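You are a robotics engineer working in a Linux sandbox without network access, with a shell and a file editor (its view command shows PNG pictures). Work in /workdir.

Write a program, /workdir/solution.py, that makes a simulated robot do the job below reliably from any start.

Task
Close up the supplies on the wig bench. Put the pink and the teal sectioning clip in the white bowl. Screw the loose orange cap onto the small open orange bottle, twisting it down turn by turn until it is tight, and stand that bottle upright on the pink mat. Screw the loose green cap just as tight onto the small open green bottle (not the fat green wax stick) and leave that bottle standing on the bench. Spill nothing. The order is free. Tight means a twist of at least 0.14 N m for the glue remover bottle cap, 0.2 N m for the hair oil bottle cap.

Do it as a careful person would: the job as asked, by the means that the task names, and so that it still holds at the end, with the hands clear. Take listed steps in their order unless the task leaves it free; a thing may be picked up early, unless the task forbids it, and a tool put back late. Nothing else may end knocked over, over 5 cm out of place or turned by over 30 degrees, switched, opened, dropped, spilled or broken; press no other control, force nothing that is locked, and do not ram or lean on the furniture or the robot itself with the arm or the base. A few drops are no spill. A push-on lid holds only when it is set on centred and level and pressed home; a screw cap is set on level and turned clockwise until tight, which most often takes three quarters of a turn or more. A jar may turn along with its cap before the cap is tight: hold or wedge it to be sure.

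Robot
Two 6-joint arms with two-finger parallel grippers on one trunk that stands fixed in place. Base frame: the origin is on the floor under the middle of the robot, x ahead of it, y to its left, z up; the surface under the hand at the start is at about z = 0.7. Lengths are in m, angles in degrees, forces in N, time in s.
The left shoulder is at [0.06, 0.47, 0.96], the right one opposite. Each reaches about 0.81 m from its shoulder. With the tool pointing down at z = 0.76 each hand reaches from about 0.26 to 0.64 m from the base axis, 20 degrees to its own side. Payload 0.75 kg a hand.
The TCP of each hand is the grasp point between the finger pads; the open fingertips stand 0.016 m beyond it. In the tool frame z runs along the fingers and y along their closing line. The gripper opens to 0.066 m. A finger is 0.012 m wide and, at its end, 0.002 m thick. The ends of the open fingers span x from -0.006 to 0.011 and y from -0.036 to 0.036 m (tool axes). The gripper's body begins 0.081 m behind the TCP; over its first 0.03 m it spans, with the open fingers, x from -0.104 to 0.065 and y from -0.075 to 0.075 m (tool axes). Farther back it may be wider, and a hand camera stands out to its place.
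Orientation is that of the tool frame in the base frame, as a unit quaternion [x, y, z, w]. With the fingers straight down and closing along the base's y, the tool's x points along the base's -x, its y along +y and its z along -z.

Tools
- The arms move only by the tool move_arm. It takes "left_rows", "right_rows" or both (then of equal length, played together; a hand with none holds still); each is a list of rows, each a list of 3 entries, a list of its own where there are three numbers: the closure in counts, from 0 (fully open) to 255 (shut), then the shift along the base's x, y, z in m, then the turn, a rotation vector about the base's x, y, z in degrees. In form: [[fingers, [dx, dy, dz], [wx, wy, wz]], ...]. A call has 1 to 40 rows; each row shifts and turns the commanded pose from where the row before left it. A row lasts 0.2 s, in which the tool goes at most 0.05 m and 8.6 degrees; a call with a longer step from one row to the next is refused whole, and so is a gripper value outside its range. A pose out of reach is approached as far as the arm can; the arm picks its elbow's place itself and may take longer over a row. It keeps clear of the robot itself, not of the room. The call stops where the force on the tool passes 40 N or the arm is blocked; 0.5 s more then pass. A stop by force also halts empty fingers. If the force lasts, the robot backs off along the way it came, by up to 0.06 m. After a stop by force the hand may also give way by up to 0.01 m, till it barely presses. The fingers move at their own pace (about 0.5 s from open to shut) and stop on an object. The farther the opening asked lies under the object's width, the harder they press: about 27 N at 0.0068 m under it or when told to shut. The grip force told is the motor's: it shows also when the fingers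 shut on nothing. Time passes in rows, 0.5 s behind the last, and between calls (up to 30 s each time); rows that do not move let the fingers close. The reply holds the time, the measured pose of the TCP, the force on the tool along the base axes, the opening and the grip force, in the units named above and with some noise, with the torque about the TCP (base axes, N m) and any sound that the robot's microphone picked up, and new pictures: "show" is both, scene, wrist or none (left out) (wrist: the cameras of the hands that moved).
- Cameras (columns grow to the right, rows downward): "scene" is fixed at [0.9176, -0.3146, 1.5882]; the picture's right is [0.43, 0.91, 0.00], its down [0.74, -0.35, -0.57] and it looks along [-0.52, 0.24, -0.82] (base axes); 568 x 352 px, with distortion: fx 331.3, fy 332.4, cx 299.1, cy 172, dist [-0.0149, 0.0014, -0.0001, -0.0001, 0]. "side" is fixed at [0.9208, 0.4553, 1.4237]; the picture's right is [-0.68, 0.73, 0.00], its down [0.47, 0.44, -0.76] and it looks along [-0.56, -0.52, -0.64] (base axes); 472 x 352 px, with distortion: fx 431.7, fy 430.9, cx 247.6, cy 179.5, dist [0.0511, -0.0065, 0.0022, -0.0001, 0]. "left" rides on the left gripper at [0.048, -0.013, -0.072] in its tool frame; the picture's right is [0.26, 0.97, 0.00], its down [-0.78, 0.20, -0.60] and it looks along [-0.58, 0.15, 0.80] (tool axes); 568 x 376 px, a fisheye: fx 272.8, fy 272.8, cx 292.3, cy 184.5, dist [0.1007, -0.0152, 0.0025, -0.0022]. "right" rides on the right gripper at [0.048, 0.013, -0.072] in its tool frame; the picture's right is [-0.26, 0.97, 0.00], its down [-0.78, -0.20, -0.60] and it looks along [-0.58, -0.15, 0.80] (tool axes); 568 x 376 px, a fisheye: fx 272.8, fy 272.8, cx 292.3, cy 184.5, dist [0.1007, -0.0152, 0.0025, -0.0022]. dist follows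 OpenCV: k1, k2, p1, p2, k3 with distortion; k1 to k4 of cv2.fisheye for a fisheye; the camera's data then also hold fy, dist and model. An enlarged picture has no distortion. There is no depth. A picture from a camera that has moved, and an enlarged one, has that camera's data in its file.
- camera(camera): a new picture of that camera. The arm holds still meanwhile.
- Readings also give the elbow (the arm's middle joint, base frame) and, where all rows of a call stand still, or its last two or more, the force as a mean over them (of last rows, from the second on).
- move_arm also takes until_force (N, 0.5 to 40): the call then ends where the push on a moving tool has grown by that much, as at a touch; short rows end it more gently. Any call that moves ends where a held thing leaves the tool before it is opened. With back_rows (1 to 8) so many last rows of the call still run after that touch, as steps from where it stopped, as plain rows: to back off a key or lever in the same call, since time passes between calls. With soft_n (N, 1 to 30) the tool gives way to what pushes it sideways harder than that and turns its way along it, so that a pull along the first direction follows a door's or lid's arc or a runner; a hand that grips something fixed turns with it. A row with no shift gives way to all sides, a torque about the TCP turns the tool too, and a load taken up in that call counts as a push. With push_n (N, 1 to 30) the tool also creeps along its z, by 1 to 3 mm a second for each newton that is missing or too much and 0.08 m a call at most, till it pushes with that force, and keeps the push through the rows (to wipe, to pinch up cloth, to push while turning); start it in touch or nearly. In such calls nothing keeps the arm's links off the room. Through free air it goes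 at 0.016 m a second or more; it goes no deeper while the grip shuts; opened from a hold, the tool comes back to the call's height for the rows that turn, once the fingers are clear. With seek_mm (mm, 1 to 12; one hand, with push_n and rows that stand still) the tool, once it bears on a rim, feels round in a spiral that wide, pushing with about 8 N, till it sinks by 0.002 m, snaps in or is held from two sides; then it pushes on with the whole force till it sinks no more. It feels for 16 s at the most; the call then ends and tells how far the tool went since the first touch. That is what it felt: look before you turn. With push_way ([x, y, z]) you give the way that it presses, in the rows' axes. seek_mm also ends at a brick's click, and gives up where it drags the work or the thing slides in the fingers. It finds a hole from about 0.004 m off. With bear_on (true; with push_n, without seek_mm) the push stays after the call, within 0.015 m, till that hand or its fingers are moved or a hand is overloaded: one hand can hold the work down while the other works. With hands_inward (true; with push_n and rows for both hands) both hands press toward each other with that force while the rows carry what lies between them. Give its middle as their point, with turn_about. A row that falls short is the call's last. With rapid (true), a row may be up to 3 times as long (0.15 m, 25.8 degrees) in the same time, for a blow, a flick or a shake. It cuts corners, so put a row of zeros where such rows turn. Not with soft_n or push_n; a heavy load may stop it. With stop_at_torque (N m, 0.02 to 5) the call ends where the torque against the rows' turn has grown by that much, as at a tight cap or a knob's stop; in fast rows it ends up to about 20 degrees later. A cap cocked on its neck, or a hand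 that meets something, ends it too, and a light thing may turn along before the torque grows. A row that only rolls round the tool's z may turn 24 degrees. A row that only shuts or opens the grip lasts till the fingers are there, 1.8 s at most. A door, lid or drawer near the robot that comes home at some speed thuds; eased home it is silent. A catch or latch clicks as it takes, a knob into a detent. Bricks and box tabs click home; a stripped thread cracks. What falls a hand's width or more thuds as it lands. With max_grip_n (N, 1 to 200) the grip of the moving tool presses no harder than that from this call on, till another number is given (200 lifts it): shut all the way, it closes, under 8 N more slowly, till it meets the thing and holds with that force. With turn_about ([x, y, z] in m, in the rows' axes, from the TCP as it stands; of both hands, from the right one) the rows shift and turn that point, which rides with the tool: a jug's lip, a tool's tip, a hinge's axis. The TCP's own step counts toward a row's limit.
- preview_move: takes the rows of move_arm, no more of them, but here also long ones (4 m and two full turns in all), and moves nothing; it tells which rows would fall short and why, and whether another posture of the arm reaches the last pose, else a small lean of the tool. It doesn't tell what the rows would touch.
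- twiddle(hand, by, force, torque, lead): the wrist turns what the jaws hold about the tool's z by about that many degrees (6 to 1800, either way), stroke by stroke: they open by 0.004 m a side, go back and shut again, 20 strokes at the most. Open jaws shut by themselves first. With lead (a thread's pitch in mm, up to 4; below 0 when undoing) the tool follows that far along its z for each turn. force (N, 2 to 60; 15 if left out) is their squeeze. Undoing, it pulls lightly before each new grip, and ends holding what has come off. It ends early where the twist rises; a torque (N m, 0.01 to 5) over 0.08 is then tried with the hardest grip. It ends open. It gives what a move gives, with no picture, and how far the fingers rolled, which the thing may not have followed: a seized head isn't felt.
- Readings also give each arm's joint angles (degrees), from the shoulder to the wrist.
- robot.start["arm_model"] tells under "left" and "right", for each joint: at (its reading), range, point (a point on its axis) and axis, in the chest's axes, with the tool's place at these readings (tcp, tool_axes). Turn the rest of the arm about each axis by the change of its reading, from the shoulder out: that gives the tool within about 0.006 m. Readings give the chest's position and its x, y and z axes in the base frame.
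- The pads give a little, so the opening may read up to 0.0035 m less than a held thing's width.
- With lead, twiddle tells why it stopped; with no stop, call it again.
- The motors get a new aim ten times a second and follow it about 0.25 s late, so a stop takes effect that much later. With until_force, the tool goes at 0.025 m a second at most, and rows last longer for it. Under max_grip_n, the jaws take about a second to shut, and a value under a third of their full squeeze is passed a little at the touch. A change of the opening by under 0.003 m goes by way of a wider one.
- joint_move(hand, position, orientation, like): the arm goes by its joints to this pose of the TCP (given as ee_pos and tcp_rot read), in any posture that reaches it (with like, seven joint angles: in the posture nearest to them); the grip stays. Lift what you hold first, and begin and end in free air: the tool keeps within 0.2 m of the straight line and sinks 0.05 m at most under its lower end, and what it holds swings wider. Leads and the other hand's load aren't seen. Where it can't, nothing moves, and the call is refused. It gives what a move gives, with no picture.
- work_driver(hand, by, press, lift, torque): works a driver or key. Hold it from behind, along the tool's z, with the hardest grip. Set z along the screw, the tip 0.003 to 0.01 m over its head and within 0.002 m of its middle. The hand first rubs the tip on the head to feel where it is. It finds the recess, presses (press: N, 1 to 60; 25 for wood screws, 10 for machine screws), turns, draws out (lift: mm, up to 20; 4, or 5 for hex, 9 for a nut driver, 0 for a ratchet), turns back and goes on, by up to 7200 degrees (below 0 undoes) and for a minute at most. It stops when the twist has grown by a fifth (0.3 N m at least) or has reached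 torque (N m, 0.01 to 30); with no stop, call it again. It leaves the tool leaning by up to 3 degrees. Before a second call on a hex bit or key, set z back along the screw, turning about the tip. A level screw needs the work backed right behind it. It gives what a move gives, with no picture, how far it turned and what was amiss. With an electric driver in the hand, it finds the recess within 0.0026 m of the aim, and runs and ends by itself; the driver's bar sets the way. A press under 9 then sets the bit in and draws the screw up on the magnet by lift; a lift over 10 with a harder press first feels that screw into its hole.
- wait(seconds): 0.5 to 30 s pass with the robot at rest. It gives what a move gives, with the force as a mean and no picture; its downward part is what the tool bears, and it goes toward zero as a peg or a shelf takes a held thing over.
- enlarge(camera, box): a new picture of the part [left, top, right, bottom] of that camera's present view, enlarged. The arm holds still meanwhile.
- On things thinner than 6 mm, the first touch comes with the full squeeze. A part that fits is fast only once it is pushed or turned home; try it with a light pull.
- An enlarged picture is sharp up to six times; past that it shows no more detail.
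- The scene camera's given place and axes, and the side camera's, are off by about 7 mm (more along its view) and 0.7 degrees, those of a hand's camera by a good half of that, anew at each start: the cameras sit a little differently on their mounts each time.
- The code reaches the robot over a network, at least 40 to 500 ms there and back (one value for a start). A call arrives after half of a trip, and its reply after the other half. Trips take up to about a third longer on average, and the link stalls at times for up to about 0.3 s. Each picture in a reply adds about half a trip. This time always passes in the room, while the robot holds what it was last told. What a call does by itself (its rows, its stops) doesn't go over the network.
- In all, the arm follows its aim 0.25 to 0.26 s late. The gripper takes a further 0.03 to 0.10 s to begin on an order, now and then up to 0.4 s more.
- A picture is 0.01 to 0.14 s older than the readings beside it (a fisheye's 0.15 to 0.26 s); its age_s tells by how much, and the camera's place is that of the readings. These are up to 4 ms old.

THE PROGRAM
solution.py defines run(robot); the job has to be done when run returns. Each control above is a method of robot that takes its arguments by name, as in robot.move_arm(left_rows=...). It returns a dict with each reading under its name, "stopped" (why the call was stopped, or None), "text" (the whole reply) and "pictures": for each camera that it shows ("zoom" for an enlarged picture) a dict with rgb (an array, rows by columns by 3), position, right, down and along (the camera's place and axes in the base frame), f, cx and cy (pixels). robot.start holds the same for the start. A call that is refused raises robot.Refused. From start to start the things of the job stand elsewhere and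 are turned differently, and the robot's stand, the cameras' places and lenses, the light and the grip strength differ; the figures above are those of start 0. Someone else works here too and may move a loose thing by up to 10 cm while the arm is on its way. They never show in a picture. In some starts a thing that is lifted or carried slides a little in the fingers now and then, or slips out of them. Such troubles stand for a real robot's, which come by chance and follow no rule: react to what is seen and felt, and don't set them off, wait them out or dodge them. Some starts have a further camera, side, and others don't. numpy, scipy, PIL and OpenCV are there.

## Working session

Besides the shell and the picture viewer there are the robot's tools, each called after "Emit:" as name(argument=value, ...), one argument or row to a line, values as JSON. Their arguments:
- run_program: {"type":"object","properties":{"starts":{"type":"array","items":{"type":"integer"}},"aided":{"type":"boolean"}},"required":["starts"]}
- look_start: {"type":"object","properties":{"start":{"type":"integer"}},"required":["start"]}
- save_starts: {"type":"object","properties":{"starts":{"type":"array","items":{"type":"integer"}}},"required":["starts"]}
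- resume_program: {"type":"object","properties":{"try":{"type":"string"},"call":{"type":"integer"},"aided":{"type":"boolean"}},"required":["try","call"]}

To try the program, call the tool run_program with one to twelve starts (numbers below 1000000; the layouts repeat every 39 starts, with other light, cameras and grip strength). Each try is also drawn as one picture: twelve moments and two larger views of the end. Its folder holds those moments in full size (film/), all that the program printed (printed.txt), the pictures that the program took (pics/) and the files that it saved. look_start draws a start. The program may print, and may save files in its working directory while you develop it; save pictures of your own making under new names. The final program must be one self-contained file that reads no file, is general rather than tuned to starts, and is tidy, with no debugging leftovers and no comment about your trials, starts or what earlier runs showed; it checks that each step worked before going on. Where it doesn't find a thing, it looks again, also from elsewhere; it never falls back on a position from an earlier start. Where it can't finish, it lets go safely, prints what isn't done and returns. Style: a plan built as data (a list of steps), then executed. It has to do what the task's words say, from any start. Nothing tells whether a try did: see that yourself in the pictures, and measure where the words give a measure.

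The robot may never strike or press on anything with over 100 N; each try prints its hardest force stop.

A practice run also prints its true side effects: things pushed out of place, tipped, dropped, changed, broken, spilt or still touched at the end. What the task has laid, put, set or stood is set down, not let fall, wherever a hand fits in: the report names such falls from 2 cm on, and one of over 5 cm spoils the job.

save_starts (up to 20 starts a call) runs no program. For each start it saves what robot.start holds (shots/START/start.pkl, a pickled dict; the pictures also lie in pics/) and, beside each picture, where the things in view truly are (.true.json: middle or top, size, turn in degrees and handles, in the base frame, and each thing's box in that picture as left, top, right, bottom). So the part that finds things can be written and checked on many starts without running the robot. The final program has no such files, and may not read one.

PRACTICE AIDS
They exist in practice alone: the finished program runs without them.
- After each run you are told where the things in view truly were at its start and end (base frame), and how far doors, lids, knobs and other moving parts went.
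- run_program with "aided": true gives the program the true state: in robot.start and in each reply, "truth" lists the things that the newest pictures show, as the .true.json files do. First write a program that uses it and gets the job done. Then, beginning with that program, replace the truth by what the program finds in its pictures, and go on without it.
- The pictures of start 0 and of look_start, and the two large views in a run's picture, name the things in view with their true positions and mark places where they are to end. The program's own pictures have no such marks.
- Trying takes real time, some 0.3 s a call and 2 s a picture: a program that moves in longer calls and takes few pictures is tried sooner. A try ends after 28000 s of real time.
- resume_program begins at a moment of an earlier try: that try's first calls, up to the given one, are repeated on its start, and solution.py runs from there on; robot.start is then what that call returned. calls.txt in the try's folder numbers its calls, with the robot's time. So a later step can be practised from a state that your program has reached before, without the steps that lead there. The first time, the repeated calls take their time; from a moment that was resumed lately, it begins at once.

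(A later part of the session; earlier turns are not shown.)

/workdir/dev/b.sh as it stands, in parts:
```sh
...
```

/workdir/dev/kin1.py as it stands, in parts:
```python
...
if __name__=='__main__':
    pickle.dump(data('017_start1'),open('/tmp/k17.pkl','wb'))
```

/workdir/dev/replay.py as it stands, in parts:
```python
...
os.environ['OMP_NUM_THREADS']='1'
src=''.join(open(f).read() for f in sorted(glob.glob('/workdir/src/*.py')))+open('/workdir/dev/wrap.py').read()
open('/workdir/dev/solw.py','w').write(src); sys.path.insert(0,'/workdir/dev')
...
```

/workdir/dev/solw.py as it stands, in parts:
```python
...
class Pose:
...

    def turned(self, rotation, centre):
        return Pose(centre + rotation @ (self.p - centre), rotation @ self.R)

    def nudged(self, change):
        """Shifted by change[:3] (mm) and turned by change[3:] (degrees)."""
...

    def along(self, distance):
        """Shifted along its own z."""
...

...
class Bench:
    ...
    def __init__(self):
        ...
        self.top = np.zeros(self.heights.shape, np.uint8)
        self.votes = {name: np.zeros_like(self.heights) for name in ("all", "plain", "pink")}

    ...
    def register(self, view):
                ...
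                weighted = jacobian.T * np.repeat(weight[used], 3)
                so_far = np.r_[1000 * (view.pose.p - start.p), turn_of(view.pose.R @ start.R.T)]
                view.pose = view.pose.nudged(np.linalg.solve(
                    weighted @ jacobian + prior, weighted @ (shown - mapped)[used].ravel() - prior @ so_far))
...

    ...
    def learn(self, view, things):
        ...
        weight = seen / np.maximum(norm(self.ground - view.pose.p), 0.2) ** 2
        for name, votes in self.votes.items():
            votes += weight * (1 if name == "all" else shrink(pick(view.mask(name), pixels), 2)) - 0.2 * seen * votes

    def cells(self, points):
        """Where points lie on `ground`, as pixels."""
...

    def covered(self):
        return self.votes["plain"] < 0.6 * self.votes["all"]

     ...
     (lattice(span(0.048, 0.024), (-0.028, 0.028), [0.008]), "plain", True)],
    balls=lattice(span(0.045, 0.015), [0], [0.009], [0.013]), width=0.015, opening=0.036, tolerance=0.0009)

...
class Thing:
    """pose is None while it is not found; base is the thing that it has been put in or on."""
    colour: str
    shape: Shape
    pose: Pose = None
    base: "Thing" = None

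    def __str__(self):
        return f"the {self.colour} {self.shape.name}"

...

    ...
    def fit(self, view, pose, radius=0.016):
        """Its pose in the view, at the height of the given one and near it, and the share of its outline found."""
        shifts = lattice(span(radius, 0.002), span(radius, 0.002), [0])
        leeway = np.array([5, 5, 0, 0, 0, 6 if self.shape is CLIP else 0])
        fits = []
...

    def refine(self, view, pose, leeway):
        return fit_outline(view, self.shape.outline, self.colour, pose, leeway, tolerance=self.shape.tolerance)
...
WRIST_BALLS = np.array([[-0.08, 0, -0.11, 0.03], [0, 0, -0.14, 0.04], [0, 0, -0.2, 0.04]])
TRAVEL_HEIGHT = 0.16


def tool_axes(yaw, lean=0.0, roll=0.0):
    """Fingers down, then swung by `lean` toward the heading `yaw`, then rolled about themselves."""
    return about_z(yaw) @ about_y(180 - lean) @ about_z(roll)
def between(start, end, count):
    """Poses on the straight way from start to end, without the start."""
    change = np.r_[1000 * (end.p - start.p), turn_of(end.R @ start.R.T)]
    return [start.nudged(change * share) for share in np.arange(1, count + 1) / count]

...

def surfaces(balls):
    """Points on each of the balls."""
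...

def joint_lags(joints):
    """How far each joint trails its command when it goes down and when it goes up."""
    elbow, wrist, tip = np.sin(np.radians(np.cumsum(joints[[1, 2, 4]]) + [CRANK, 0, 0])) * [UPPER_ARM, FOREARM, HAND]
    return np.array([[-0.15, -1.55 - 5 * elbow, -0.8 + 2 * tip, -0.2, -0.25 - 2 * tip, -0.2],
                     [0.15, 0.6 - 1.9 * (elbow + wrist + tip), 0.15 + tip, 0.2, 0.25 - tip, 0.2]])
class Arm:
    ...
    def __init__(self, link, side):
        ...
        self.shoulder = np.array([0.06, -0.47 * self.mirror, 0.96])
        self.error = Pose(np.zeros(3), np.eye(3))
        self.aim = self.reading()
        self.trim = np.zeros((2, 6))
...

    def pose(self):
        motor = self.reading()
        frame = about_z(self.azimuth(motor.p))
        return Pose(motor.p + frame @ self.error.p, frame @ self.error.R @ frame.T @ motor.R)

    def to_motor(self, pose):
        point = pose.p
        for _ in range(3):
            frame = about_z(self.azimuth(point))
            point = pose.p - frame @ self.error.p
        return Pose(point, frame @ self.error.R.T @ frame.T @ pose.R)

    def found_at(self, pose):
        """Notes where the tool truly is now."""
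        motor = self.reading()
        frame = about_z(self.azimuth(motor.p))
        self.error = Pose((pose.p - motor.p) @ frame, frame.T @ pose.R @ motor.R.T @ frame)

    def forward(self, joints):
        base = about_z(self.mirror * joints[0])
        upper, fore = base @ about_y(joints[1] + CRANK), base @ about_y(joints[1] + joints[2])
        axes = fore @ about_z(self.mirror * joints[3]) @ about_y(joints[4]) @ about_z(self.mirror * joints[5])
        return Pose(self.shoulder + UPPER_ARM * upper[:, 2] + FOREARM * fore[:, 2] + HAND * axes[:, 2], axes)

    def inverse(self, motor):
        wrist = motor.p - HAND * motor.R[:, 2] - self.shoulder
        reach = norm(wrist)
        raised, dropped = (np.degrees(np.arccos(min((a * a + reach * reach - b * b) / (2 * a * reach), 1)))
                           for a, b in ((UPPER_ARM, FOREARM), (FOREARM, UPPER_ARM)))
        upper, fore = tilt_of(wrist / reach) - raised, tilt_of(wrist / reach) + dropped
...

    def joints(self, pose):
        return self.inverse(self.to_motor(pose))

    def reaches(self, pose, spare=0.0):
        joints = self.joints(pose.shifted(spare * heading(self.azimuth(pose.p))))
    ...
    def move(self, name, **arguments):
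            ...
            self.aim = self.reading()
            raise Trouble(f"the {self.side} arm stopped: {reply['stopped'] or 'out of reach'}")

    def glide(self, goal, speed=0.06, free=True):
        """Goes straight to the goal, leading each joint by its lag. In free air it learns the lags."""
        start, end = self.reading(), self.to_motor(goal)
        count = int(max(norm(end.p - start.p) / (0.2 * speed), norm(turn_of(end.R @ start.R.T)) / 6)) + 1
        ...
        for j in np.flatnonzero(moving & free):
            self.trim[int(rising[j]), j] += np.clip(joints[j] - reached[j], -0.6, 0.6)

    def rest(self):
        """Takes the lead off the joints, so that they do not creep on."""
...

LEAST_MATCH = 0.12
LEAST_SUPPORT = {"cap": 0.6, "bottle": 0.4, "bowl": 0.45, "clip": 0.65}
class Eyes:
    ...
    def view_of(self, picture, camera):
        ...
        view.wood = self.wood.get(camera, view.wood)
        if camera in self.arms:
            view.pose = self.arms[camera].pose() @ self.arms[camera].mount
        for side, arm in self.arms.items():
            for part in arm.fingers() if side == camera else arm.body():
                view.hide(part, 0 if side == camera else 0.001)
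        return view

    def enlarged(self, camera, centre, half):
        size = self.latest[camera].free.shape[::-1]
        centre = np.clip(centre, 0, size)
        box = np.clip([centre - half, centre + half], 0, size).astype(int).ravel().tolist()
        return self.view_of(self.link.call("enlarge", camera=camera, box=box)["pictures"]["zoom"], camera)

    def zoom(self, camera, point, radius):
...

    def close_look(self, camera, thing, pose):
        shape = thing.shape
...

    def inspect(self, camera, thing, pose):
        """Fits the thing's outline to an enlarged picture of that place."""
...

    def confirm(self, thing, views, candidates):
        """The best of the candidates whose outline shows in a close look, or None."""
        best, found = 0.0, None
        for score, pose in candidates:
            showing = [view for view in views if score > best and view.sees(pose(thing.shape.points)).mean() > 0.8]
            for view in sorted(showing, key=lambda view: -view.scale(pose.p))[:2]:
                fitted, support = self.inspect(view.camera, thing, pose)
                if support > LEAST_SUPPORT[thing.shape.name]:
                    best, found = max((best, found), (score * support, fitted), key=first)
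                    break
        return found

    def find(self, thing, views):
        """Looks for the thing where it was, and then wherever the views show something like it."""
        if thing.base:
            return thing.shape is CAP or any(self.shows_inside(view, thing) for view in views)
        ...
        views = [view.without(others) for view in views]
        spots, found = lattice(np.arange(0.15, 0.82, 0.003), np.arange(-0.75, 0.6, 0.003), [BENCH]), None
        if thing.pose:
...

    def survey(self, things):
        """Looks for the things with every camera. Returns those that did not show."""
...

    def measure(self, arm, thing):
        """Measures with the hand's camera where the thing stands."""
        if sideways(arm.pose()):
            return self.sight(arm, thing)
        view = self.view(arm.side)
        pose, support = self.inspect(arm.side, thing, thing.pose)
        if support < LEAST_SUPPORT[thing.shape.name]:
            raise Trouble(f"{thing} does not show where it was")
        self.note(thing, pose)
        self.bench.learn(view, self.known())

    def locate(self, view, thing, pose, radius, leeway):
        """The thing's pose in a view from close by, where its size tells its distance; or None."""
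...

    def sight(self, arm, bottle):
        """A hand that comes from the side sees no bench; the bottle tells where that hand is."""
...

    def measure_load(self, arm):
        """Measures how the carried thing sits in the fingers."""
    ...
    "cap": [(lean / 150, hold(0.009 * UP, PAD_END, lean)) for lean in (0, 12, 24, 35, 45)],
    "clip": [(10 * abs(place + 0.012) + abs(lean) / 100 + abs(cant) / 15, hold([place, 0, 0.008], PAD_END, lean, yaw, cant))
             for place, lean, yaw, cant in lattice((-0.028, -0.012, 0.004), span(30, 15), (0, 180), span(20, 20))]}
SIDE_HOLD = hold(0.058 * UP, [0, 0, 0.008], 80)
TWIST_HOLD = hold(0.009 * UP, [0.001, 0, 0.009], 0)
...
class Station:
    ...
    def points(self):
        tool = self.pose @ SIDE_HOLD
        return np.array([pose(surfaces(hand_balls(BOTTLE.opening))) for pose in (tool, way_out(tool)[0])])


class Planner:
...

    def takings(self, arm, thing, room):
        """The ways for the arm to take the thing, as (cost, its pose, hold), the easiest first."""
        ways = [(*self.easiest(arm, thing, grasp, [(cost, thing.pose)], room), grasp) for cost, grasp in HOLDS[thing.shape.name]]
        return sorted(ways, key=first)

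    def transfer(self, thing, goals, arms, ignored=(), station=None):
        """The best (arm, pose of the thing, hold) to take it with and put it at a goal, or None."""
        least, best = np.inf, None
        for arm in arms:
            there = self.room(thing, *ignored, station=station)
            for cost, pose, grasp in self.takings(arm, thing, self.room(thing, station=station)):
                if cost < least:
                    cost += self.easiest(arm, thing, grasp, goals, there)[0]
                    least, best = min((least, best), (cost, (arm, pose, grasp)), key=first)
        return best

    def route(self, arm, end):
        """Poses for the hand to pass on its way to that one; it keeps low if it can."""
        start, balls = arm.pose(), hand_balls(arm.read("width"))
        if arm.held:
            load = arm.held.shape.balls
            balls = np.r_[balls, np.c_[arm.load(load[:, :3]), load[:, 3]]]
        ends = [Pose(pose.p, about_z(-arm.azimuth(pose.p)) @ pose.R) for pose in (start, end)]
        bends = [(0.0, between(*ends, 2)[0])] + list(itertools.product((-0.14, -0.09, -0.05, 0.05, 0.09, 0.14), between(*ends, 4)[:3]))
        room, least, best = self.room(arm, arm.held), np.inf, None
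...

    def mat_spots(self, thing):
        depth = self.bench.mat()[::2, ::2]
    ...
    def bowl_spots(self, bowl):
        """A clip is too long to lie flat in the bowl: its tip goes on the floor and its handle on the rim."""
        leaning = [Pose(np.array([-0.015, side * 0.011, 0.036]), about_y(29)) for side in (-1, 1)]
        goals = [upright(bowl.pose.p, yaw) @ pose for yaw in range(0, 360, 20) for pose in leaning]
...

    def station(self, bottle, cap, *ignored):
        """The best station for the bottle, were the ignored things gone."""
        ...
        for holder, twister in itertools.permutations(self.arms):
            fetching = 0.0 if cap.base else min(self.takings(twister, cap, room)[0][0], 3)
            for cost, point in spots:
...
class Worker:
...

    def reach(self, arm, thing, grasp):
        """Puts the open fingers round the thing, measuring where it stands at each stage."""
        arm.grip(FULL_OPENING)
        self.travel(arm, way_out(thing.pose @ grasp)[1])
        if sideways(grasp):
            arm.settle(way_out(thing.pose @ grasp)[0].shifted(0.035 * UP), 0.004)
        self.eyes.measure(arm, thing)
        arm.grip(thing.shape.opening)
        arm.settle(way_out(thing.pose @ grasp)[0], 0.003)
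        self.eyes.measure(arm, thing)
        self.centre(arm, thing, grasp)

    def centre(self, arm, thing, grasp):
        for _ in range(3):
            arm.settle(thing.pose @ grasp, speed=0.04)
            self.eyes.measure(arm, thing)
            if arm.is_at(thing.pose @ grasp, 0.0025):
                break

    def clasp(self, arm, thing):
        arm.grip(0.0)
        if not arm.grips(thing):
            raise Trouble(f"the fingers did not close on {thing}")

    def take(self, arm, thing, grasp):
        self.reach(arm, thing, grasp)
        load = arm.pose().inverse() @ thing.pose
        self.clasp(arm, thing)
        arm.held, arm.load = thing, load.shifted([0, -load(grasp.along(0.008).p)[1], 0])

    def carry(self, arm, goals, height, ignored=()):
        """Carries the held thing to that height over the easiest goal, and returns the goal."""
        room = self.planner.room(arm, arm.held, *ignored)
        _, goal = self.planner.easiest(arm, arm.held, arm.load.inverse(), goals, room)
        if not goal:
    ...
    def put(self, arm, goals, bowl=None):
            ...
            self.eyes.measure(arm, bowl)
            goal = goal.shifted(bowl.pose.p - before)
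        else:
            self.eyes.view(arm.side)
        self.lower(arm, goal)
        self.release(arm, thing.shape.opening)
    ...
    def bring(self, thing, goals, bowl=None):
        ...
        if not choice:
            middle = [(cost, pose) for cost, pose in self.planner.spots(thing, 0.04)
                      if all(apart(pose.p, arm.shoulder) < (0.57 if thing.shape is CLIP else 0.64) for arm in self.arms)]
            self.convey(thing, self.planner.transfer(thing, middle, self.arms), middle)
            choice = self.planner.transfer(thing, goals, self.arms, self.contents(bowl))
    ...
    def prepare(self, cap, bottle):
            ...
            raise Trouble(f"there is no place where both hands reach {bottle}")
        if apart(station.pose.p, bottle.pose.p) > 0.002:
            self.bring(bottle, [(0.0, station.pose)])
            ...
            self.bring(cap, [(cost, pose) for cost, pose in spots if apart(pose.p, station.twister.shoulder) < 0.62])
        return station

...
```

View /workdir/view/a.png

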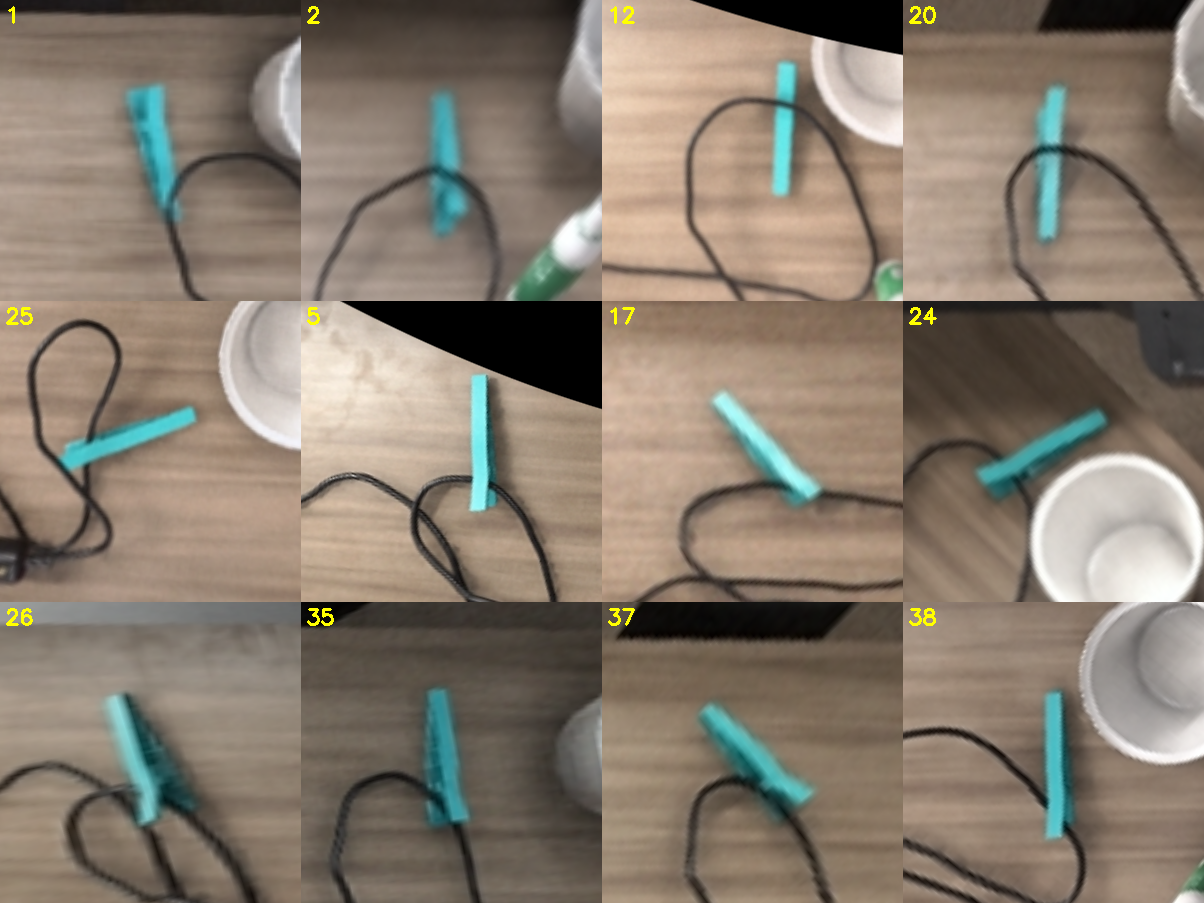

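```bash
cd /workdir; cp -r src /tmp/src_017; cat > dev/ed.py <<'E'
import glob
def sub(old,new,count=1):
    fs=[f for f in sorted(glob.glob('/workdir/src/*.py'))+['/workdir/dev/wrap.py','/workdir/dev/spies.py'] if old in open(f).read()]
    assert len(fs)==1,(fs,old[:80])
    s=open(fs[0]).read(); assert count==0 or s.count(old)==count,(s.count(old),old[:80])
    open(fs[0],'w').write(s.replace(old,new))
def block(start,end,new):
    fs=[f for f in sorted(glob.glob('/workdir/src/*.py')) if start in open(f).read()]
    assert len(fs)==1,(fs,start)
    s=open(fs[0]).read(); assert s.count(start)==1,start
    a=s.index(start); b=s.index(end,a+1) if end else len(s)
    open(fs[0],'w').write(s[:a]+new+s[b:])
E
python - <<'E'
import sys; sys.path.insert(0,'dev')
from ed import *
sub('''TRAVEL_HEIGHT = 0.16
''','''TRAVEL_HEIGHT = 0.16
# The likely size of an arm's flaws: six joint offsets, three sags, and the shift (mm) and turn of the map.
FLAW_SIZES = np.array([1.5, 1.5, 1.5, 3, 3, 3, 0.7, 0.7, 0.5, 10, 10, 3, 0.2, 0.2, 0.7])
SIGHTING_ERROR = np.array([1.5, 1.5, 1.2, 0.3, 0.3, 0.3])
''')
sub('''    change = np.r_[1000 * (end.p - start.p), turn_of(end.R @ start.R.T)]
    return [start.nudged(change * share)''','''    change = start.change_to(end)
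    return [start.nudged(change * share)''')
sub('''    def along(self, distance):''','''    def change_to(self, other):
        return np.r_[1000 * (other.p - self.p), turn_of(other.R @ self.R.T)]

    def along(self, distance):''')
sub('''    def turned(self, rotation, centre):
        return Pose(centre + rotation @ (self.p - centre), rotation @ self.R)

''','')
sub('''                so_far = np.r_[1000 * (view.pose.p - start.p), turn_of(view.pose.R @ start.R.T)]
''','''                so_far = start.change_to(view.pose)
''')
sub('''def joint_lags(joints):
    """How far each joint trails its command when it goes down and when it goes up."""
    elbow, wrist, tip = np.sin(np.radians(np.cumsum(joints[[1, 2, 4]]) + [CRANK, 0, 0])) * [UPPER_ARM, FOREARM, HAND]
''','''def levers(joints):
    """How far the upper arm, the forearm and the hand each stand out."""
    return np.sin(np.radians(np.cumsum(joints[[1, 2, 4]]) + [CRANK, 0, 0])) * [UPPER_ARM, FOREARM, HAND]


def joint_errors(joints, flaws):
    """How far each joint truly lies from its reading."""
    elbow, wrist, tip = levers(joints)
    return flaws[:6] + [0, flaws[6] * (3 * elbow + 2 * wrist + tip), flaws[7] * (3 * wrist + 1.5 * tip), 0, flaws[8] * 5 * tip, 0]


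def joint_lags(joints):
    """How far each joint trails its command when it goes down and when it goes up."""
    elbow, wrist, tip = levers(joints)
''')
sub('''        self.error = Pose(np.zeros(3), np.eye(3))
''','''        self.flaws, self.sightings, self.footing = np.zeros(len(FLAW_SIZES)), [], upright(np.zeros(3))
''')
block('''    def pose(self):
        motor = self.reading()''','    def forward(self, joints):','''    def pose(self):
        joints = self.inverse(self.reading())
        return self.footing @ self.forward(joints + joint_errors(joints, self.flaws))

    def joints(self, pose):
        """The joint readings at which the tool truly has this pose."""
        joints = self.inverse(self.footing.inverse() @ pose)
        return joints - joint_errors(joints - self.flaws[:6], self.flaws)

    def found_at(self, pose):
        """Notes where the tool truly is now, and works out the arm's flaws from all such sightings."""
        self.sightings = [(joints, seen) for joints, seen in self.sightings if norm(seen.p - pose.p) > 0.04]
        self.sightings.append((self.inverse(self.reading()), pose))
        pivot = upright([0.45, 0, BENCH])

        def footing(flaws):
            return pivot.nudged(flaws[9:]) @ pivot.inverse()

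        def misses(flaws):
            base = footing(flaws)
            return np.array([seen.change_to(base @ self.forward(joints + joint_errors(joints, flaws))) / SIGHTING_ERROR
                             for joints, seen in self.sightings])

        for softness in (8, 3, 2):
            trust = 1 / np.hypot(1, norm(misses(self.flaws)) / softness)[:, None]
            self.flaws = least_squares(lambda x: np.r_[(trust * misses(x)).ravel(), x / FLAW_SIZES], self.flaws, max_nfev=3).x
        self.footing = footing(self.flaws)

''')
sub('''    def joints(self, pose):
        return self.inverse(self.to_motor(pose))

''','')
sub("start, end = self.reading(), self.to_motor(goal)","start, end = self.reading(), self.forward(self.joints(goal))")
sub('''            self.trim[int(rising[j]), j] += np.clip(joints[j] - reached[j], -0.6, 0.6)
''','''            self.trim[int(rising[j]), j] += np.clip(joints[j] - reached[j], -0.6, 0.6)
        self.trim = np.clip(self.trim, -0.9, 0.9)
''')
sub('''(OBJ['share'],(s.arms[c].error.p*1e3).round(1),turn_of(s.arms[c].error.R).round(1)) if c!='scene' else '')''','''(OBJ['share'],OBJ.pop('innov',''),'') if c!='scene' else '')
_fa=Arm.found_at
def _f_(s,p): a=s.pose().change_to(p); _fa(s,p); OBJ['innov']='%s > %s'%(a.round(1),s.pose().change_to(p).round(1))
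Arm.found_at=_f_''')
E
cat > dev/kin3.py <<'E'
import sys; sys.path.insert(0,'/workdir/dev')
from replay import *
import time
D=pickle.load(open('/tmp/k17.pkl','rb'))
for side in D:
    a=Arm.__new__(Arm); a.mirror=-1 if side=='left' else 1; a.shoulder=np.array([.06,-.47*a.mirror,.96]); a.flaws=np.zeros(15); a.sightings=[]; a.footing=upright([0,0,0])
    d=[]
    for r in D[side]:
        if all(np.abs(r[2]-o[2]).max()>2 for o in d): d.append(r)
    for i,s,q,p,R in d[:22]:
        a.reading=lambda:a.forward(q); P=Pose(p,R); e=a.pose().change_to(P); t=time.time()
        if p[2]>.853 and i!=485: a.found_at(P)
        print(i,s,p.round(2),e.round(1),'%.1fs'%(time.time()-t) if p[2]>.853 else '')
    print(a.flaws.round(1), (a.joints(a.pose())-q))
E
python dev/kin3.py
```

```text
11 0.62 [0.36 0.24 1.05] [ 6.3 13.6  7.5 -1.2  0.5  1.7] 0.1s
25 0.67 [0.38 0.36 1.02] [ 3.6  2.2 -0.4 -0.1 -0.2  0.1] 0.1s
37 0.75 [0.28 0.2  1.02] [-2.3 -1.3 -0.3 -0.   0.1  0.2] 0.1s
44 0.72 [0.33 0.28 0.86] [-2.1  0.6 -0.8 -0.4 -0.1  0.1] 0.1s
49 0.78 [0.32 0.28 0.75] [-1.5  0.3 -0.6 -0.4 -0.3  0. ] 
57 0.75 [0.32 0.27 0.72] [-1.5  0.1 -0.4 -0.3 -0.2 -0. ] 
64 0.37 [ 0.27 -0.09  0.84] [-4.  -2.1  1.6 -0.1  0.7  0.3] 
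76 0.59 [ 0.27 -0.04  0.86] [-3.6  0.2  0.1 -0.3  0.4  0.2] 0.2s
296 0.8 [0.48 0.25 0.86] [-0.7  0.4 -0.7  0.1 -0.  -0.1] 0.2s
301 0.75 [0.49 0.24 0.78] [-0.  -0.  -0.5 -0.1  0.  -0.2] 
305 0.5 [0.5  0.23 0.75] [ 0.2 -0.5 -0.6 -0.1  0.  -0.2] 
313 0.17 [ 0.39 -0.    0.76] [ 4.5 -6.1 -7.4  1.9 -0.3  1. ] 
324 0.62 [0.38 0.03 0.87] [ 0.1 -1.7  0.6  0.1  0.1  0.1] 0.2s
328 0.8 [0.55 0.19 0.86] [ 0.8 -1.3 -1.8  0.2 -0.1 -0.2] 0.2s
333 0.77 [0.59 0.19 0.75] [ 2.  -2.3 -1.6  0.2 -0.3 -0. ] 
339 0.64 [0.6  0.19 0.72] [ 2.1 -2.4 -0.9  0.1  0.1  0.1] 
347 0.57 [0.38 0.09 0.73] [-0.   1.6 -1.4 -0.5 -0.5 -0.7] 
358 0.61 [0.34 0.13 0.86] [-1.5 -0.  -0.7  0.1 -0.1  0.2] 0.3s
555 0.91 [0.38 0.35 1.02] [ 0.4  0.5  0.8  0.1 -0.1 -0.2] 0.3s
667 0.76 [0.51 0.1  0.86] [ 1.  -0.9  0.1  0.2  0.1 -0.1] 0.3s
672 0.73 [0.52 0.09 0.79] [ 1.1  0.6 -0.8 -0.4 -0.2 -0.7] 
676 0.46 [0.52 0.08 0.75] [ 1.6 -1.8 -1.2  0.2 -0.1 -0.2] 
[-0.4  0.1 -0.9  1.2  0.3  1.8  0.2 -0.4 -0.1  0.8 15.5  1.5 -0.   0.2 -0.4] [ 0.    -0.     0.001  0.     0.    -0.   ]
12 0.6 [ 0.28 -0.08  1.06] [ 1.2  8.   8.   2.3  3.5 -3.8] 0.1s
26 0.61 [ 0.36 -0.35  1.02] [-1.7 -2.4 -0.9  0.7  0.4 -0.1] 0.1s
38 0.63 [ 0.29 -0.2   1.02] [-1.2 -1.3 -0.6  0.1  0.1 -0. ] 0.1s
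80 0.64 [ 0.3  -0.26  0.86] [-2.1 -2.2 -0.6  0.2 -0.  -0.1] 0.1s
85 0.36 [ 0.29 -0.23  0.75] [-0.8 -3.8  0.2  0.6  0.7  0.2] 
99 0.71 [ 0.36 -0.34  1.02] [ 0.5 -0.1 -0.   0.2  0.1  0. ] 0.1s
383 0.71 [ 0.39 -0.02  0.86] [-0.6  1.2 -2.6 -0.1  0.2  0.1] 0.2s
388 0.6 [ 0.39 -0.    0.79] [ 0.4  0.7 -0.8  0.2  0.1  0.2] 
394 0.47 [0.39 0.01 0.75] [ 0.5  0.4 -0.9  0.3  0.1 -0.1] 
402 0.54 [ 0.47 -0.05  0.77] [ 0.2  1.  -0.9  0.3 -0.3  0. ] 
413 0.74 [ 0.46 -0.07  0.86] [0.1 0.9 0.1 0.1 0.  0.1] 0.2s
417 0.65 [0.36 0.02 0.86] [-0.3  0.5 -1.3  0.   0.1  0.1] 0.2s
422 0.75 [0.38 0.07 0.75] [ 0.5  1.1 -0.8 -0.2 -0.   0. ] 
427 0.59 [0.38 0.08 0.72] [ 1.2  1.  -0.8 -0.   0.1  0.1] 
436 0.55 [ 0.42 -0.26  0.74] [-0.3 -1.   0.3 -0.2  0.2  0.1] 
447 0.59 [ 0.44 -0.32  0.86] [-0.5 -2.6  0.   0.1  0.5  0. ] 0.2s
467 0.7 [ 0.42 -0.26  0.85] [-0.5 -0.8 -0.1  0.3  0.1  0. ] 0.2s
472 0.49 [ 0.43 -0.26  0.75] [ 0.6 -0.2  0.5  0.2  0.2  0.1] 
477 0.38 [ 0.42 -0.26  0.72] [ 1.1  0.5  1.9  0.3  1.3 -0. ] 
485 0.38 [ 0.47 -0.05  0.85] [ 1.4  9.9 15.3  0.5  1.9  0.1] 
496 0.24 [ 0.47 -0.16  0.74] [-4.4  0.9 15.5  0.1  3.8  1.4] 
529 0.16 [ 0.47 -0.17  0.72] [-8.1 -1.2  5.   3.1  4.4  1.5] 
[-1.5 -0.  -0.3  4.6  0.4  2.2  0.2 -0.7 -0.2  2.2  2.5  2.   0.1  0.1 -0.3] [ 0.    -0.001  0.002 -0.     0.001  0.   ]
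```

```bash
cd /workdir; python - <<'E'
import sys; sys.path.insert(0,'dev')
from ed import *
# things
sub('''    """pose is None while it is not found; base is the thing that it has been put in or on."""
    colour: str
    shape: Shape
    pose: Pose = None
    base: "Thing" = None
''','''    colour: str
    shape: Shape
    pose: Pose = None  # None till it is found
    base: "Thing" = None  # what it has been put in or on
    snags: tuple = ()  # the places along it where a cord crosses it
''')
sub('''        """Its pose in the view, at the height of the given one and near it, and the share of its outline found."""''','''        """Its pose in the view, near the given one, and the share of its outline found."""''')
sub("leeway = np.array([5, 5, 0, 0, 0, 6 if self.shape is CLIP else 0])","leeway = np.array([5, 5, 0.5, 0, 0, 6] if self.shape is CLIP else [5, 5, 1, 0.3, 0.3, 0])")
sub('''    def refine(self, view, pose, leeway):''','''    def snags_in(self, view, pose):
        beside = lattice(span(0.054, 0.002), (-0.017, 0.017), [0.008])
        pixels = view.project(pose(beside))
        dark = pick(view.strength("dark"), pixels)
        return beside[(dark > np.median(dark) + 0.5) & (pick(view.free, pixels) > 0.99), 0]

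    def refine(self, view, pose, leeway):''')
sub("width=0.015, opening=0.036","width=0.015, opening=0.032")
# eyes
block('''        if camera in self.arms:
            arm = self.arms[camera]
            share, matched''','    def close_look','''        if camera in self.arms:
            arm, bare = self.arms[camera], view.without(self.known())
            share, matched = self.bench.register(bare)
            tool = bare.pose @ arm.mount.inverse()
            if share > LEAST_MATCH:
                arm.found_at(tool)
                if mapping and arm.is_at(tool, 0.004):
                    self.bench.extend(matched)
                    self.bench.add(bare)
            view.pose = arm.pose() @ arm.mount
        return view

''')
block('    def inspect(self, camera, thing, pose):','    def find(self, thing, views):','''    def confirm(self, thing, views, candidates):
        """Takes the thing to be the best of the candidates whose outline shows in a close look, if any does."""
        best = 0.0
        for score, pose in candidates:
            showing = [view for view in views if score > best and view.sees(pose(thing.shape.points)).mean() > 0.8]
            for view in sorted(showing, key=lambda view: -view.scale(pose.p))[:2]:
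                look = self.close_look(view.camera, thing, pose)
                fitted, support = thing.fit(look, pose)
                if support > max(LEAST_SUPPORT[thing.shape.name], best / score):
                    best, thing.snags = score * support, thing.snags_in(look, fitted) if thing.shape is CLIP else ()
                    self.note(thing, fitted)
                    break
        return best > 0

''')
block('        spots, found = lattice(np.arange(0.15','    def survey(self','''        spots = lattice(np.arange(0.15, 0.82, 0.003), np.arange(-0.75, 0.6, 0.003), [BENCH])
        if thing.pose:
            if self.confirm(thing, views, [(1, thing.pose)]):
                return True
            spots = spots[apart(spots, thing.pose.p) < 0.35]
        return self.confirm(thing, views, thing.candidates(views, spots))

    def note(self, thing, pose):
        """Notes where the thing stands; it keeps its height, and what is in or on it goes along."""
        pose = upright(over(pose.p, thing.pose.p[2] - BENCH if thing.pose else 0), bearing(pose.R[:, 0]))
        for other in self.known():
            if other.base is thing:
                other.pose = other.pose.shifted(pose.p - thing.pose.p)
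        thing.pose = pose

''')
block('    def measure(self, arm, thing):','    def locate(self','''    def measure(self, arm, thing):
        """The pose in which the hand's camera shows the thing."""
        pose, support = thing.fit(self.close_look(arm.side, thing, thing.pose), thing.pose)
        if support < LEAST_SUPPORT[thing.shape.name]:
            raise Trouble(f"{thing} does not show where it was")
        self.note(thing, pose)
        return pose

''')
block('    def sight(self, arm, bottle):','    def measure_load','')
sub("LEAST_MATCH = 0.12","LEAST_MATCH = 0.2")
sub("spy(Eyes,'inspect',tail=lambda s,c,t,*a: tr(t))","spy(Thing,'fit',tail=lambda s,v,*a: '%s %s '%(v.camera,fmt(s))+tr(s)); spy(Thing,'snags_in')")
# planner
block('''    "clip": [(10 * abs(place''','SIDE_HOLD =','''    "clip": [(15 * abs(place + 0.012) + abs(lean) / 100 + abs(cant) / 6,
              hold([place, 0, 0.0085 + abs(cant) / 4000], PAD_END, lean, yaw, cant))
             for place, lean, yaw, cant in lattice((-0.028, -0.012, 0.002, 0.014), span(30, 15), (0, 180), span(12, 12))]}
''')
block('    def takings(self, arm, thing, room):','    def transfer(self','''    def takings(self, arm, thing, room):
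        """The ways for the arm to take the thing, as (cost, its pose, hold), the easiest first."""
        ways = []
        for cost, grasp in HOLDS[thing.shape.name]:
            cost, pose = self.easiest(arm, thing, grasp, [(cost, thing.pose)], room)
            ways.append((cost + (self.freeing(arm, thing, grasp, room)[0] if pose else 0), pose, grasp))
        return sorted(ways, key=first)

    def freeing(self, arm, thing, grasp, room):
        """How to draw the thing out from under a cord, or as far as there is room: (cost, shift)."""
        if not len(thing.snags):
            return 0.0, np.zeros(3)
        place = grasp(PAD_END)[0]
        way = np.sign(place - np.mean(thing.snags))
        length = np.max(way * thing.snags) + thing.shape.radius + 0.012
        cost = 15 * length + 6 * max(1 - np.abs(thing.snags - place).min() / 0.018, 0)
        balls = np.r_[hand_balls(thing.shape.width), placed(thing.shape.balls, grasp.inverse())]
        for share in (1, 0.75, 0.5, 0):
            shift = way * length * share * thing.pose.R[:, 0]
            poses = traced([thing.pose @ grasp, (thing.pose @ grasp).shifted(shift)])
            if not share or arm.reaches(poses[-1], 0.006) and room.crowding(balls, poses) < np.inf:
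                return cost + 4 * (1 - share), shift

''')
sub('''            load = arm.held.shape.balls
            balls = np.r_[balls, np.c_[arm.load(load[:, :3]), load[:, 3]]]
''','''            balls = np.r_[balls, placed(arm.held.shape.balls, arm.load)]
''')
sub('''def surfaces(balls):''','''def placed(balls, pose):
    return np.c_[pose(balls[:, :3]), balls[:, 3]]


def surfaces(balls):''')
block('        leaning = [Pose(','    def station(self','''        leaning = [Pose(np.array([-0.015, aside, 0.036]), about_y(29)) for aside in (-0.016, -0.011, 0.011, 0.016)]
        goals = [(60 * abs(pose.p[1]), upright(bowl.pose.p, yaw) @ pose) for yaw in range(0, 360, 15) for pose in leaning]
        for other in self.eyes.known():
            if other.base is bowl:
                lying = cKDTree(other.points())
                goals = [(cost, goal) for cost, goal in goals if lying.query(goal(CLIP.balls[:, :3]))[0].min() > 0.01]
        return goals

''')
# worker
block('    def reach(self, arm, thing, grasp):','    def clasp(self','''    def reach(self, arm, thing, grasp):
        """Puts the open fingers round the thing, measuring it at each stage. Returns its pose as last seen."""
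        arm.grip(FULL_OPENING)
        self.travel(arm, way_out(thing.pose @ grasp)[1])
        if sideways(grasp):
            arm.settle(way_out(thing.pose @ grasp)[0].shifted(0.035 * UP), 0.004)
        else:
            self.eyes.bench.learn(self.eyes.view(arm.side), self.eyes.known())
        self.eyes.measure(arm, thing)
        arm.grip(thing.shape.opening)
        arm.settle(way_out(thing.pose @ grasp)[0], 0.003)
        return self.centre(arm, thing, grasp, self.eyes.measure(arm, thing))

    def centre(self, arm, thing, grasp, seen):
        for _ in range(3):
            arm.settle(seen @ grasp, speed=0.03)
            seen = self.eyes.measure(arm, thing)
            if arm.is_at(seen @ grasp, 0.0025):
                break
        return seen

''')
block('    def take(self, arm, thing, grasp):','    def carry(self','''    def take(self, arm, thing, grasp):
        load = self.reach(arm, thing, grasp)
        load = arm.pose().inverse() @ load
        _, shift = self.planner.freeing(arm, thing, grasp, self.planner.room(thing))
        self.clasp(arm, thing)
        arm.held, arm.load, thing.snags = thing, load.shifted([0, -load(grasp.along(0.008).p)[1], 0]), ()
        if shift.any():
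            arm.glide(arm.pose().shifted(shift + 0.005 * UP), 0.03)

''')
sub('''            goal = goal.shifted(bowl.pose.p - before)
        else:
            self.eyes.view(arm.side)
''','''            goal = goal.shifted(bowl.pose.p - before)
''')
sub('''        self.eyes.view(twister.side)
        for _ in range(4):
            for _ in range(2):
                twister.settle(goal.along(0.018) @ twister.load.inverse())
                seen = bottle.pose @ self.eyes.cap_over(holder, cap)
                twister.found_at(twister.pose().shifted(seen.p - cap.pose.p))
''','''        for _ in range(4):
            for _ in range(2):
                twister.settle(goal.along(0.018) @ twister.load.inverse())
                cap.pose = Pose(bottle.pose(self.eyes.cap_over(holder, cap).p), cap.pose.R)
                twister.load = twister.pose().inverse() @ cap.pose
''')
sub('''        self.reach(twister, cap, grasp)
''','''        seen = self.reach(twister, cap, grasp)
''')
sub('''            self.centre(twister, cap, grasp)
''','''            seen = self.centre(twister, cap, grasp, seen)
''')
E
cat > dev/pl1.py <<'E'
import sys; sys.path.insert(0,'/workdir/dev')
from replay import *
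O=replay(sys.argv[1],int(sys.argv[2])); W=O['Worker']
for a in W.arms: a.link.robot=None
pickle.dump(W,open('/tmp/W.pkl','wb'))
sheet([mapim(O['Eyes'])],1,size=1100)
E
python dev/pl1.py 017_start1 40; tail -32 /tmp/trace.txt | cut -c1-200
```

```text
18  candidates [_ _ _] <100800> -> [[0.963 (0.3180 0.2820 0.7000 y115 t0)] [0.822 (0.6450 0.4620 0.7000 y85 t0)]]  4s
19  fit (0.3180 0.2820 0.7000 y115 t0) -> [(0.3147 0.2892 0.7007 y122 t0) 1] left pink clip true [0.306, 0.273, 0.712] yNone tNone 
19  snags_in (0.3147 0.2892 0.7007 y122 t0) -> []  
19  > start_over
19   grip 0.066 -> None left w0.0659 f0.1 
19   grip 0.066 -> None right w0.0659 f0.0 
19   > look_round
19    grip 0.066 -> None left w0.0659 f0.1 
21    grip 0.066 -> None right w0.0659 f0.1 
24    view scene -> _  
25    view left -> _ 0.69 [ 3.7  2.1 -0.4 -0.1 -0.2  0. ] > [ 0.9  0.8 -0.2 -0.1 -0.   0. ]  
26    view right -> _ 0.64 [-1.7 -2.2 -0.8  0.8  0.4 -0.1] > [ 0.2 -0.7 -0.4  0.3  0.2 -0. ]  
27    fit (0.2621 -0.0798 0.7000 y0 t0) -> [(0.2627 -0.0841 0.7023 y-0 t0) 1] right white bowl true [0.256, -0.091, 0.729] y-90.0 t0 
28    fit (0.4982 0.2355 0.7000 y-0 t0) -> [(0.4965 0.2360 0.7020 y-0 t0) 1] left orange bottle true [0.488, 0.221, 0.746] y-58.0 t0 
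28    candidates [_ _ _] <41349> -> []  
29    fit (0.6023 0.1931 0.7000 y-0 t0) -> [(0.6004 0.1930 0.6996 y-0 t0) 1] left orange cap true [0.59, 0.18, 0.708] y-90.0 t0 
29    candidates [_ _ _] <37888> -> [[0.71 (0.5940 0.1140 0.7000 y0 t0)]]  
30    fit (0.3046 -0.2044 0.7000 y13 t0) -> [(0.3041 -0.2055 0.7003 y14 t0) 0.948] right teal clip true [0.299, -0.214, 0.712] yNone tNone 
30    snags_in (0.3041 -0.2055 0.7003 y14 t0) -> [0.012 0.016]  
31    fit (0.3147 0.2892 0.7000 y122 t0) -> [(0.3133 0.2895 0.7005 y122 t0) 1] left pink clip true [0.306, 0.273, 0.712] yNone tNone 
31    snags_in (0.3133 0.2895 0.7005 y122 t0) -> []  
31    grip 0.066 -> None left w0.0659 f0.0 
33    grip 0.066 -> None right w0.0659 f0.2 
36    view scene -> _  
37    view left -> _ 0.76 [-2.3 -1.4 -0.4 -0.   0.   0.2] > [-1.  -0.6 -0.1 -0.   0.   0.1]  3s
38    view right -> _ 0.65 [-1.2 -1.3 -0.6  0.1  0.1 -0. ] > [-0.7 -0.6 -0.3  0.   0.  -0. ]  3s
39    fit (0.5221 0.0796 0.7000 y-0 t0) -> [(0.5234 0.0805 0.7007 y-0 t0) 0.977] left green bottle true [0.513, 0.068, 0.746] y-57.0 t0 
40    fit (0.5903 0.1121 0.7000 y0 t0) -> [(0.5933 0.1115 0.6982 y0 t0) 1] left green cap true [0.58, 0.1, 0.708] y-90.0 t0 
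40  > bring pink clip [96] white bowl
40   transfer pink clip [96] [left right] [] -> [left (0.3133 0.2895 0.7000 y122 t0) (-0.0150 0.0000 0.0185 y-180 l0)]  
40   > take left pink clip (-0.0150 0.0000 0.0185 y-180 l0)
40    grip 0.066 -> None left w0.0659 f0.1 
```

View /workdir/view/a.png

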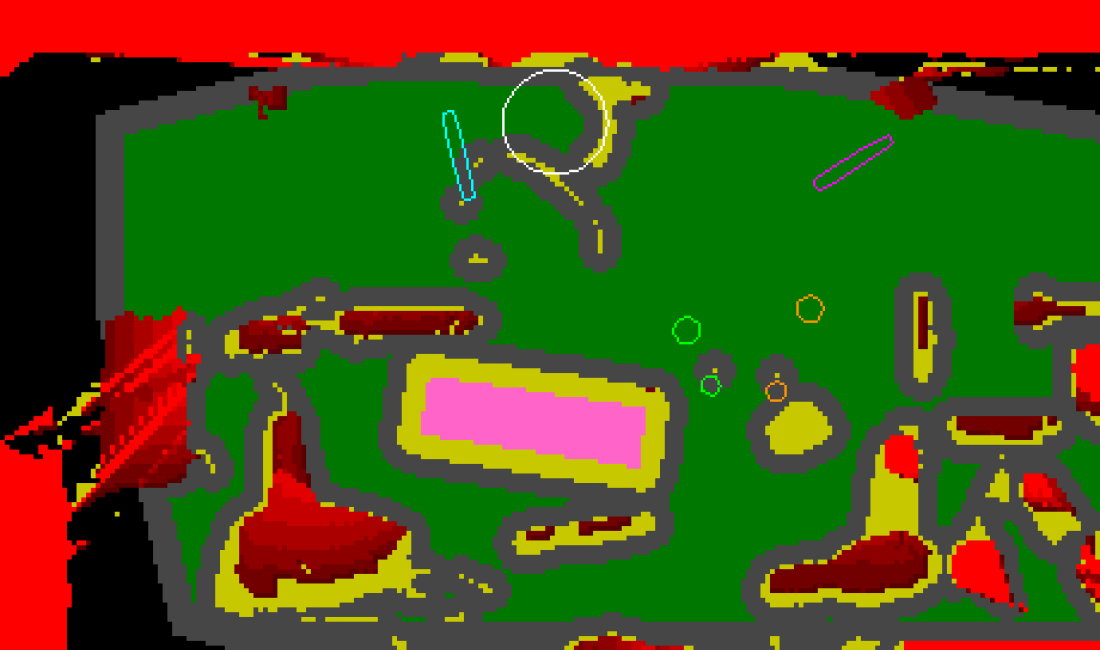

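```bash
cd /workdir; python - <<'E'
import sys; sys.path.insert(0,'dev')
from ed import *
sub('for name in ("all", "plain", "pink")}','for name in ("all", "plain", "pink", "cord")}')
block('''        for name, votes in self.votes.items():''','    def cells(self','''        lines = cv2.morphologyEx(pick(view.strength("dark"), pixels), cv2.MORPH_TOPHAT, np.ones((5, 5), np.uint8))
        lines = (lines > 0.3) & erode(pick(view.free, pixels) > 0.99, 3)
        shares = {"all": np.ones_like(lines), "cord": ~erode(~lines, 3),
                  **{colour: pick(view.mask(colour), pixels) for colour in ("plain", "pink")}}
        for name, votes in self.votes.items():
            votes += weight * shrink(shares[name].astype(np.float32), 2) - 0.2 * seen * votes

''')
sub('''        return self.votes["plain"] < 0.6 * self.votes["all"]''','''        return (self.votes["plain"] < 0.6 * self.votes["all"]) | (self.votes["cord"] > 0.35 * self.votes["all"])''')
E
python dev/pl1.py 017_start1 40
cat > dev/pl2.py <<'E'
import sys; sys.path.insert(0,'/workdir/dev')
from replay import *
solw._F[0]=sys.stdout
W=pickle.load(open('/tmp/W.pkl','rb')); P=W.planner; bowl,o,g,oc,gc,*_=W.things
room=P.room(o,g)
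for holder,twister in itertools.permutations(W.arms):
    print('holder',holder.side,'fetch',[round(P.takings(twister,c,P.room(o,c))[0][0],1) for c in (oc,gc)],[round(P.takings(twister,c,P.room(o))[0][0],1) for c in (oc,gc)])
    for x in np.arange(.34,.56,.03):
        s=''
        for y in np.arange(-.09,.13,.03):
            p=np.array([x,y,.7]); c=[(P.effort(holder,q@SIDE_HOLD,.06,room),P.effort(twister,q.along(SEATED)@TWIST_HOLD,.044,room),yaw) for yaw in span(50,10) for q in [upright(p,holder.azimuth(p)+yaw)]]
            b=min(c,key=lambda c:c[0]+c[1]); s+='%4.1f+%3.1f@%3d '%b if sum(b)<999 else '      -      '
        print('%.2f'%x,s)
E
python dev/pl2.py
```

```text
holder left fetch [inf, inf] [inf, inf]
0.34       -            -       2.4+1.0@-50  0.3+0.7@-20  0.0+0.6@-10       -            -            -      
0.37       -       3.1+0.8@-40  0.5+0.7@-30  0.1+0.5@  0  0.1+0.5@  0       -            -            -      
0.40       -       0.5+0.6@-20  0.1+0.5@-10  0.0+0.4@  0       -            -            -            -      
0.43  1.1+0.4@-10  0.1+0.5@-10  0.0+0.4@  0       -            -            -            -            -      
0.46  1.6+0.3@  0  0.1+0.3@  0  0.0+0.5@  0       -            -            -            -            -      
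0.49       -       0.6+0.4@  0       -            -            -            -            -            -      
0.52       -            -            -            -            -            -            -            -      
0.55       -            -            -            -            -            -            -            -      
holder right fetch [np.float64(0.3), np.float64(2.9)] [np.float64(6.0), np.float64(8.3)]
0.34       -            -            -            -            -            -            -            -      
0.37       -            -            -            -            -            -            -            -      
0.40       -            -            -       2.0+1.1@ 50  2.2+0.8@ 40  2.6+0.8@ 40  2.4+0.7@ 30  2.2+0.6@ 20 
0.43       -            -            -            -       1.2+0.7@ 30  1.8+0.7@ 30  1.5+0.6@ 20  2.8+0.5@ 10 
0.46       -            -            -            -            -       1.4+0.5@ 20  1.1+0.4@ 10       -      
0.49       -            -            -            -            -            -            -            -      
0.52       -            -            -            -            -            -            -            -      
0.55       -            -            -            -            -            -            -            -      
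```

View /workdir/view/a.png

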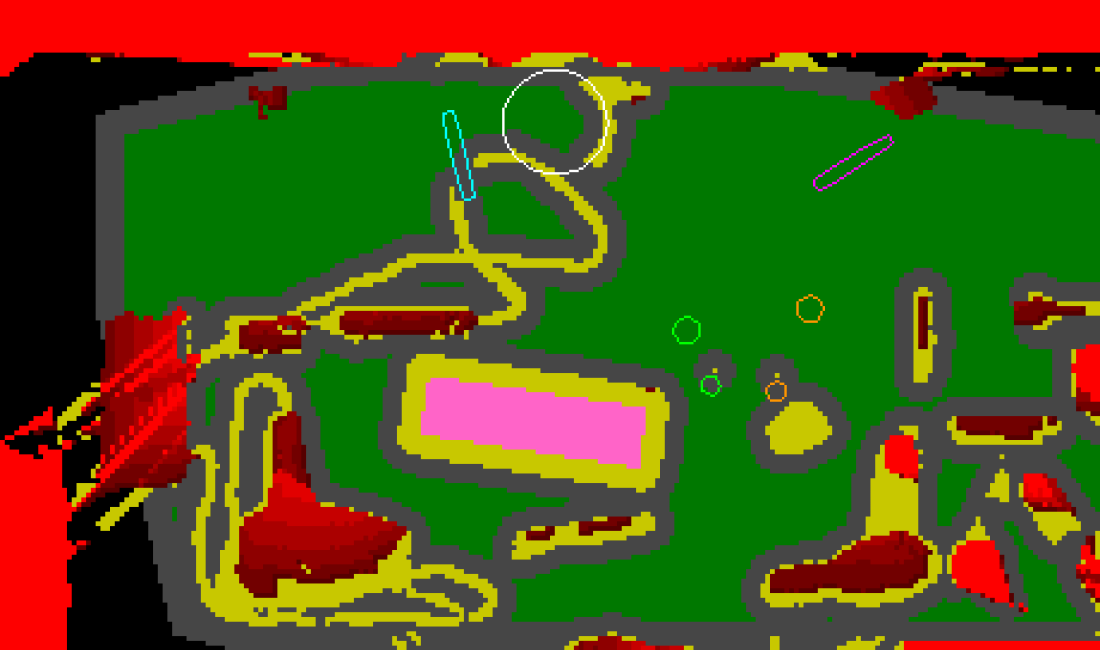

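```bash
cd /workdir; python - <<'E'
import sys; sys.path.insert(0,'dev')
from ed import *
sub("min(self.takings(twister, cap, room)[0][0], 3)","min(self.fetching(twister, cap, self.room(cap, bottle, *ignored)), 5)")
sub('''    def freeing(self, arm, thing, grasp, room):''','''    def fetching(self, arm, thing, room):
        return self.takings(arm, thing, room)[0][0]

    def freeing(self, arm, thing, grasp, room):''')
sub('''        tool = self.pose @ SIDE_HOLD
        return np.array([pose(surfaces(hand_balls(BOTTLE.opening))) for pose in (tool, way_out(tool)[0])])
''','''        tool, hand = self.pose @ SIDE_HOLD, surfaces(hand_balls(BOTTLE.opening)).reshape(-1, 3)
        return np.r_[self.pose(BOTTLE.points), tool(hand), way_out(tool)[0](hand)]
''')
sub('''    def mat_spots(self, thing):''','''    def shared_spots(self, thing):
        """A few goals on the bare bench where either hand can take the thing."""
        room, goals = self.room(thing), []
        spots = [(max(apart(pose.p, arm.shoulder) for arm in self.arms), pose) for _, pose in self.spots(thing, 0.035)]
        for _, pose in sorted(spots, key=first)[:30]:
            goals.append((sum(self.fetching(arm, replace(thing, pose=pose, snags=()), room) for arm in self.arms), pose))
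        return goals

    def mat_spots(self, thing):''')
block("            middle = [(cost, pose) for cost, pose in self.planner.spots","            self.convey(thing, self.planner.transfer(thing, middle","            middle = self.planner.shared_spots(thing)\n")
block("        if apart(station.pose.p, bottle.pose.p) > 0.002:","        return station",'''        if not cap.base and self.planner.fetching(station.twister, cap, self.planner.room(cap, bottle, station=station)) > 5:
            spots = self.planner.spots(cap, 0.07, station)
            self.bring(cap, [(cost, pose) for cost, pose in spots if apart(pose.p, station.twister.shoulder) < 0.58])
        if apart(station.pose.p, bottle.pose.p) > 0.002:
            self.bring(bottle, [(0.0, station.pose)])
''')
sub("""{reply['stopped'] or 'out of reach'}")""","""{(reply['stopped'] or 'out of reach').split(' (the')[0]}")""")
E
dev/b.sh
```

```text
(no output)
```

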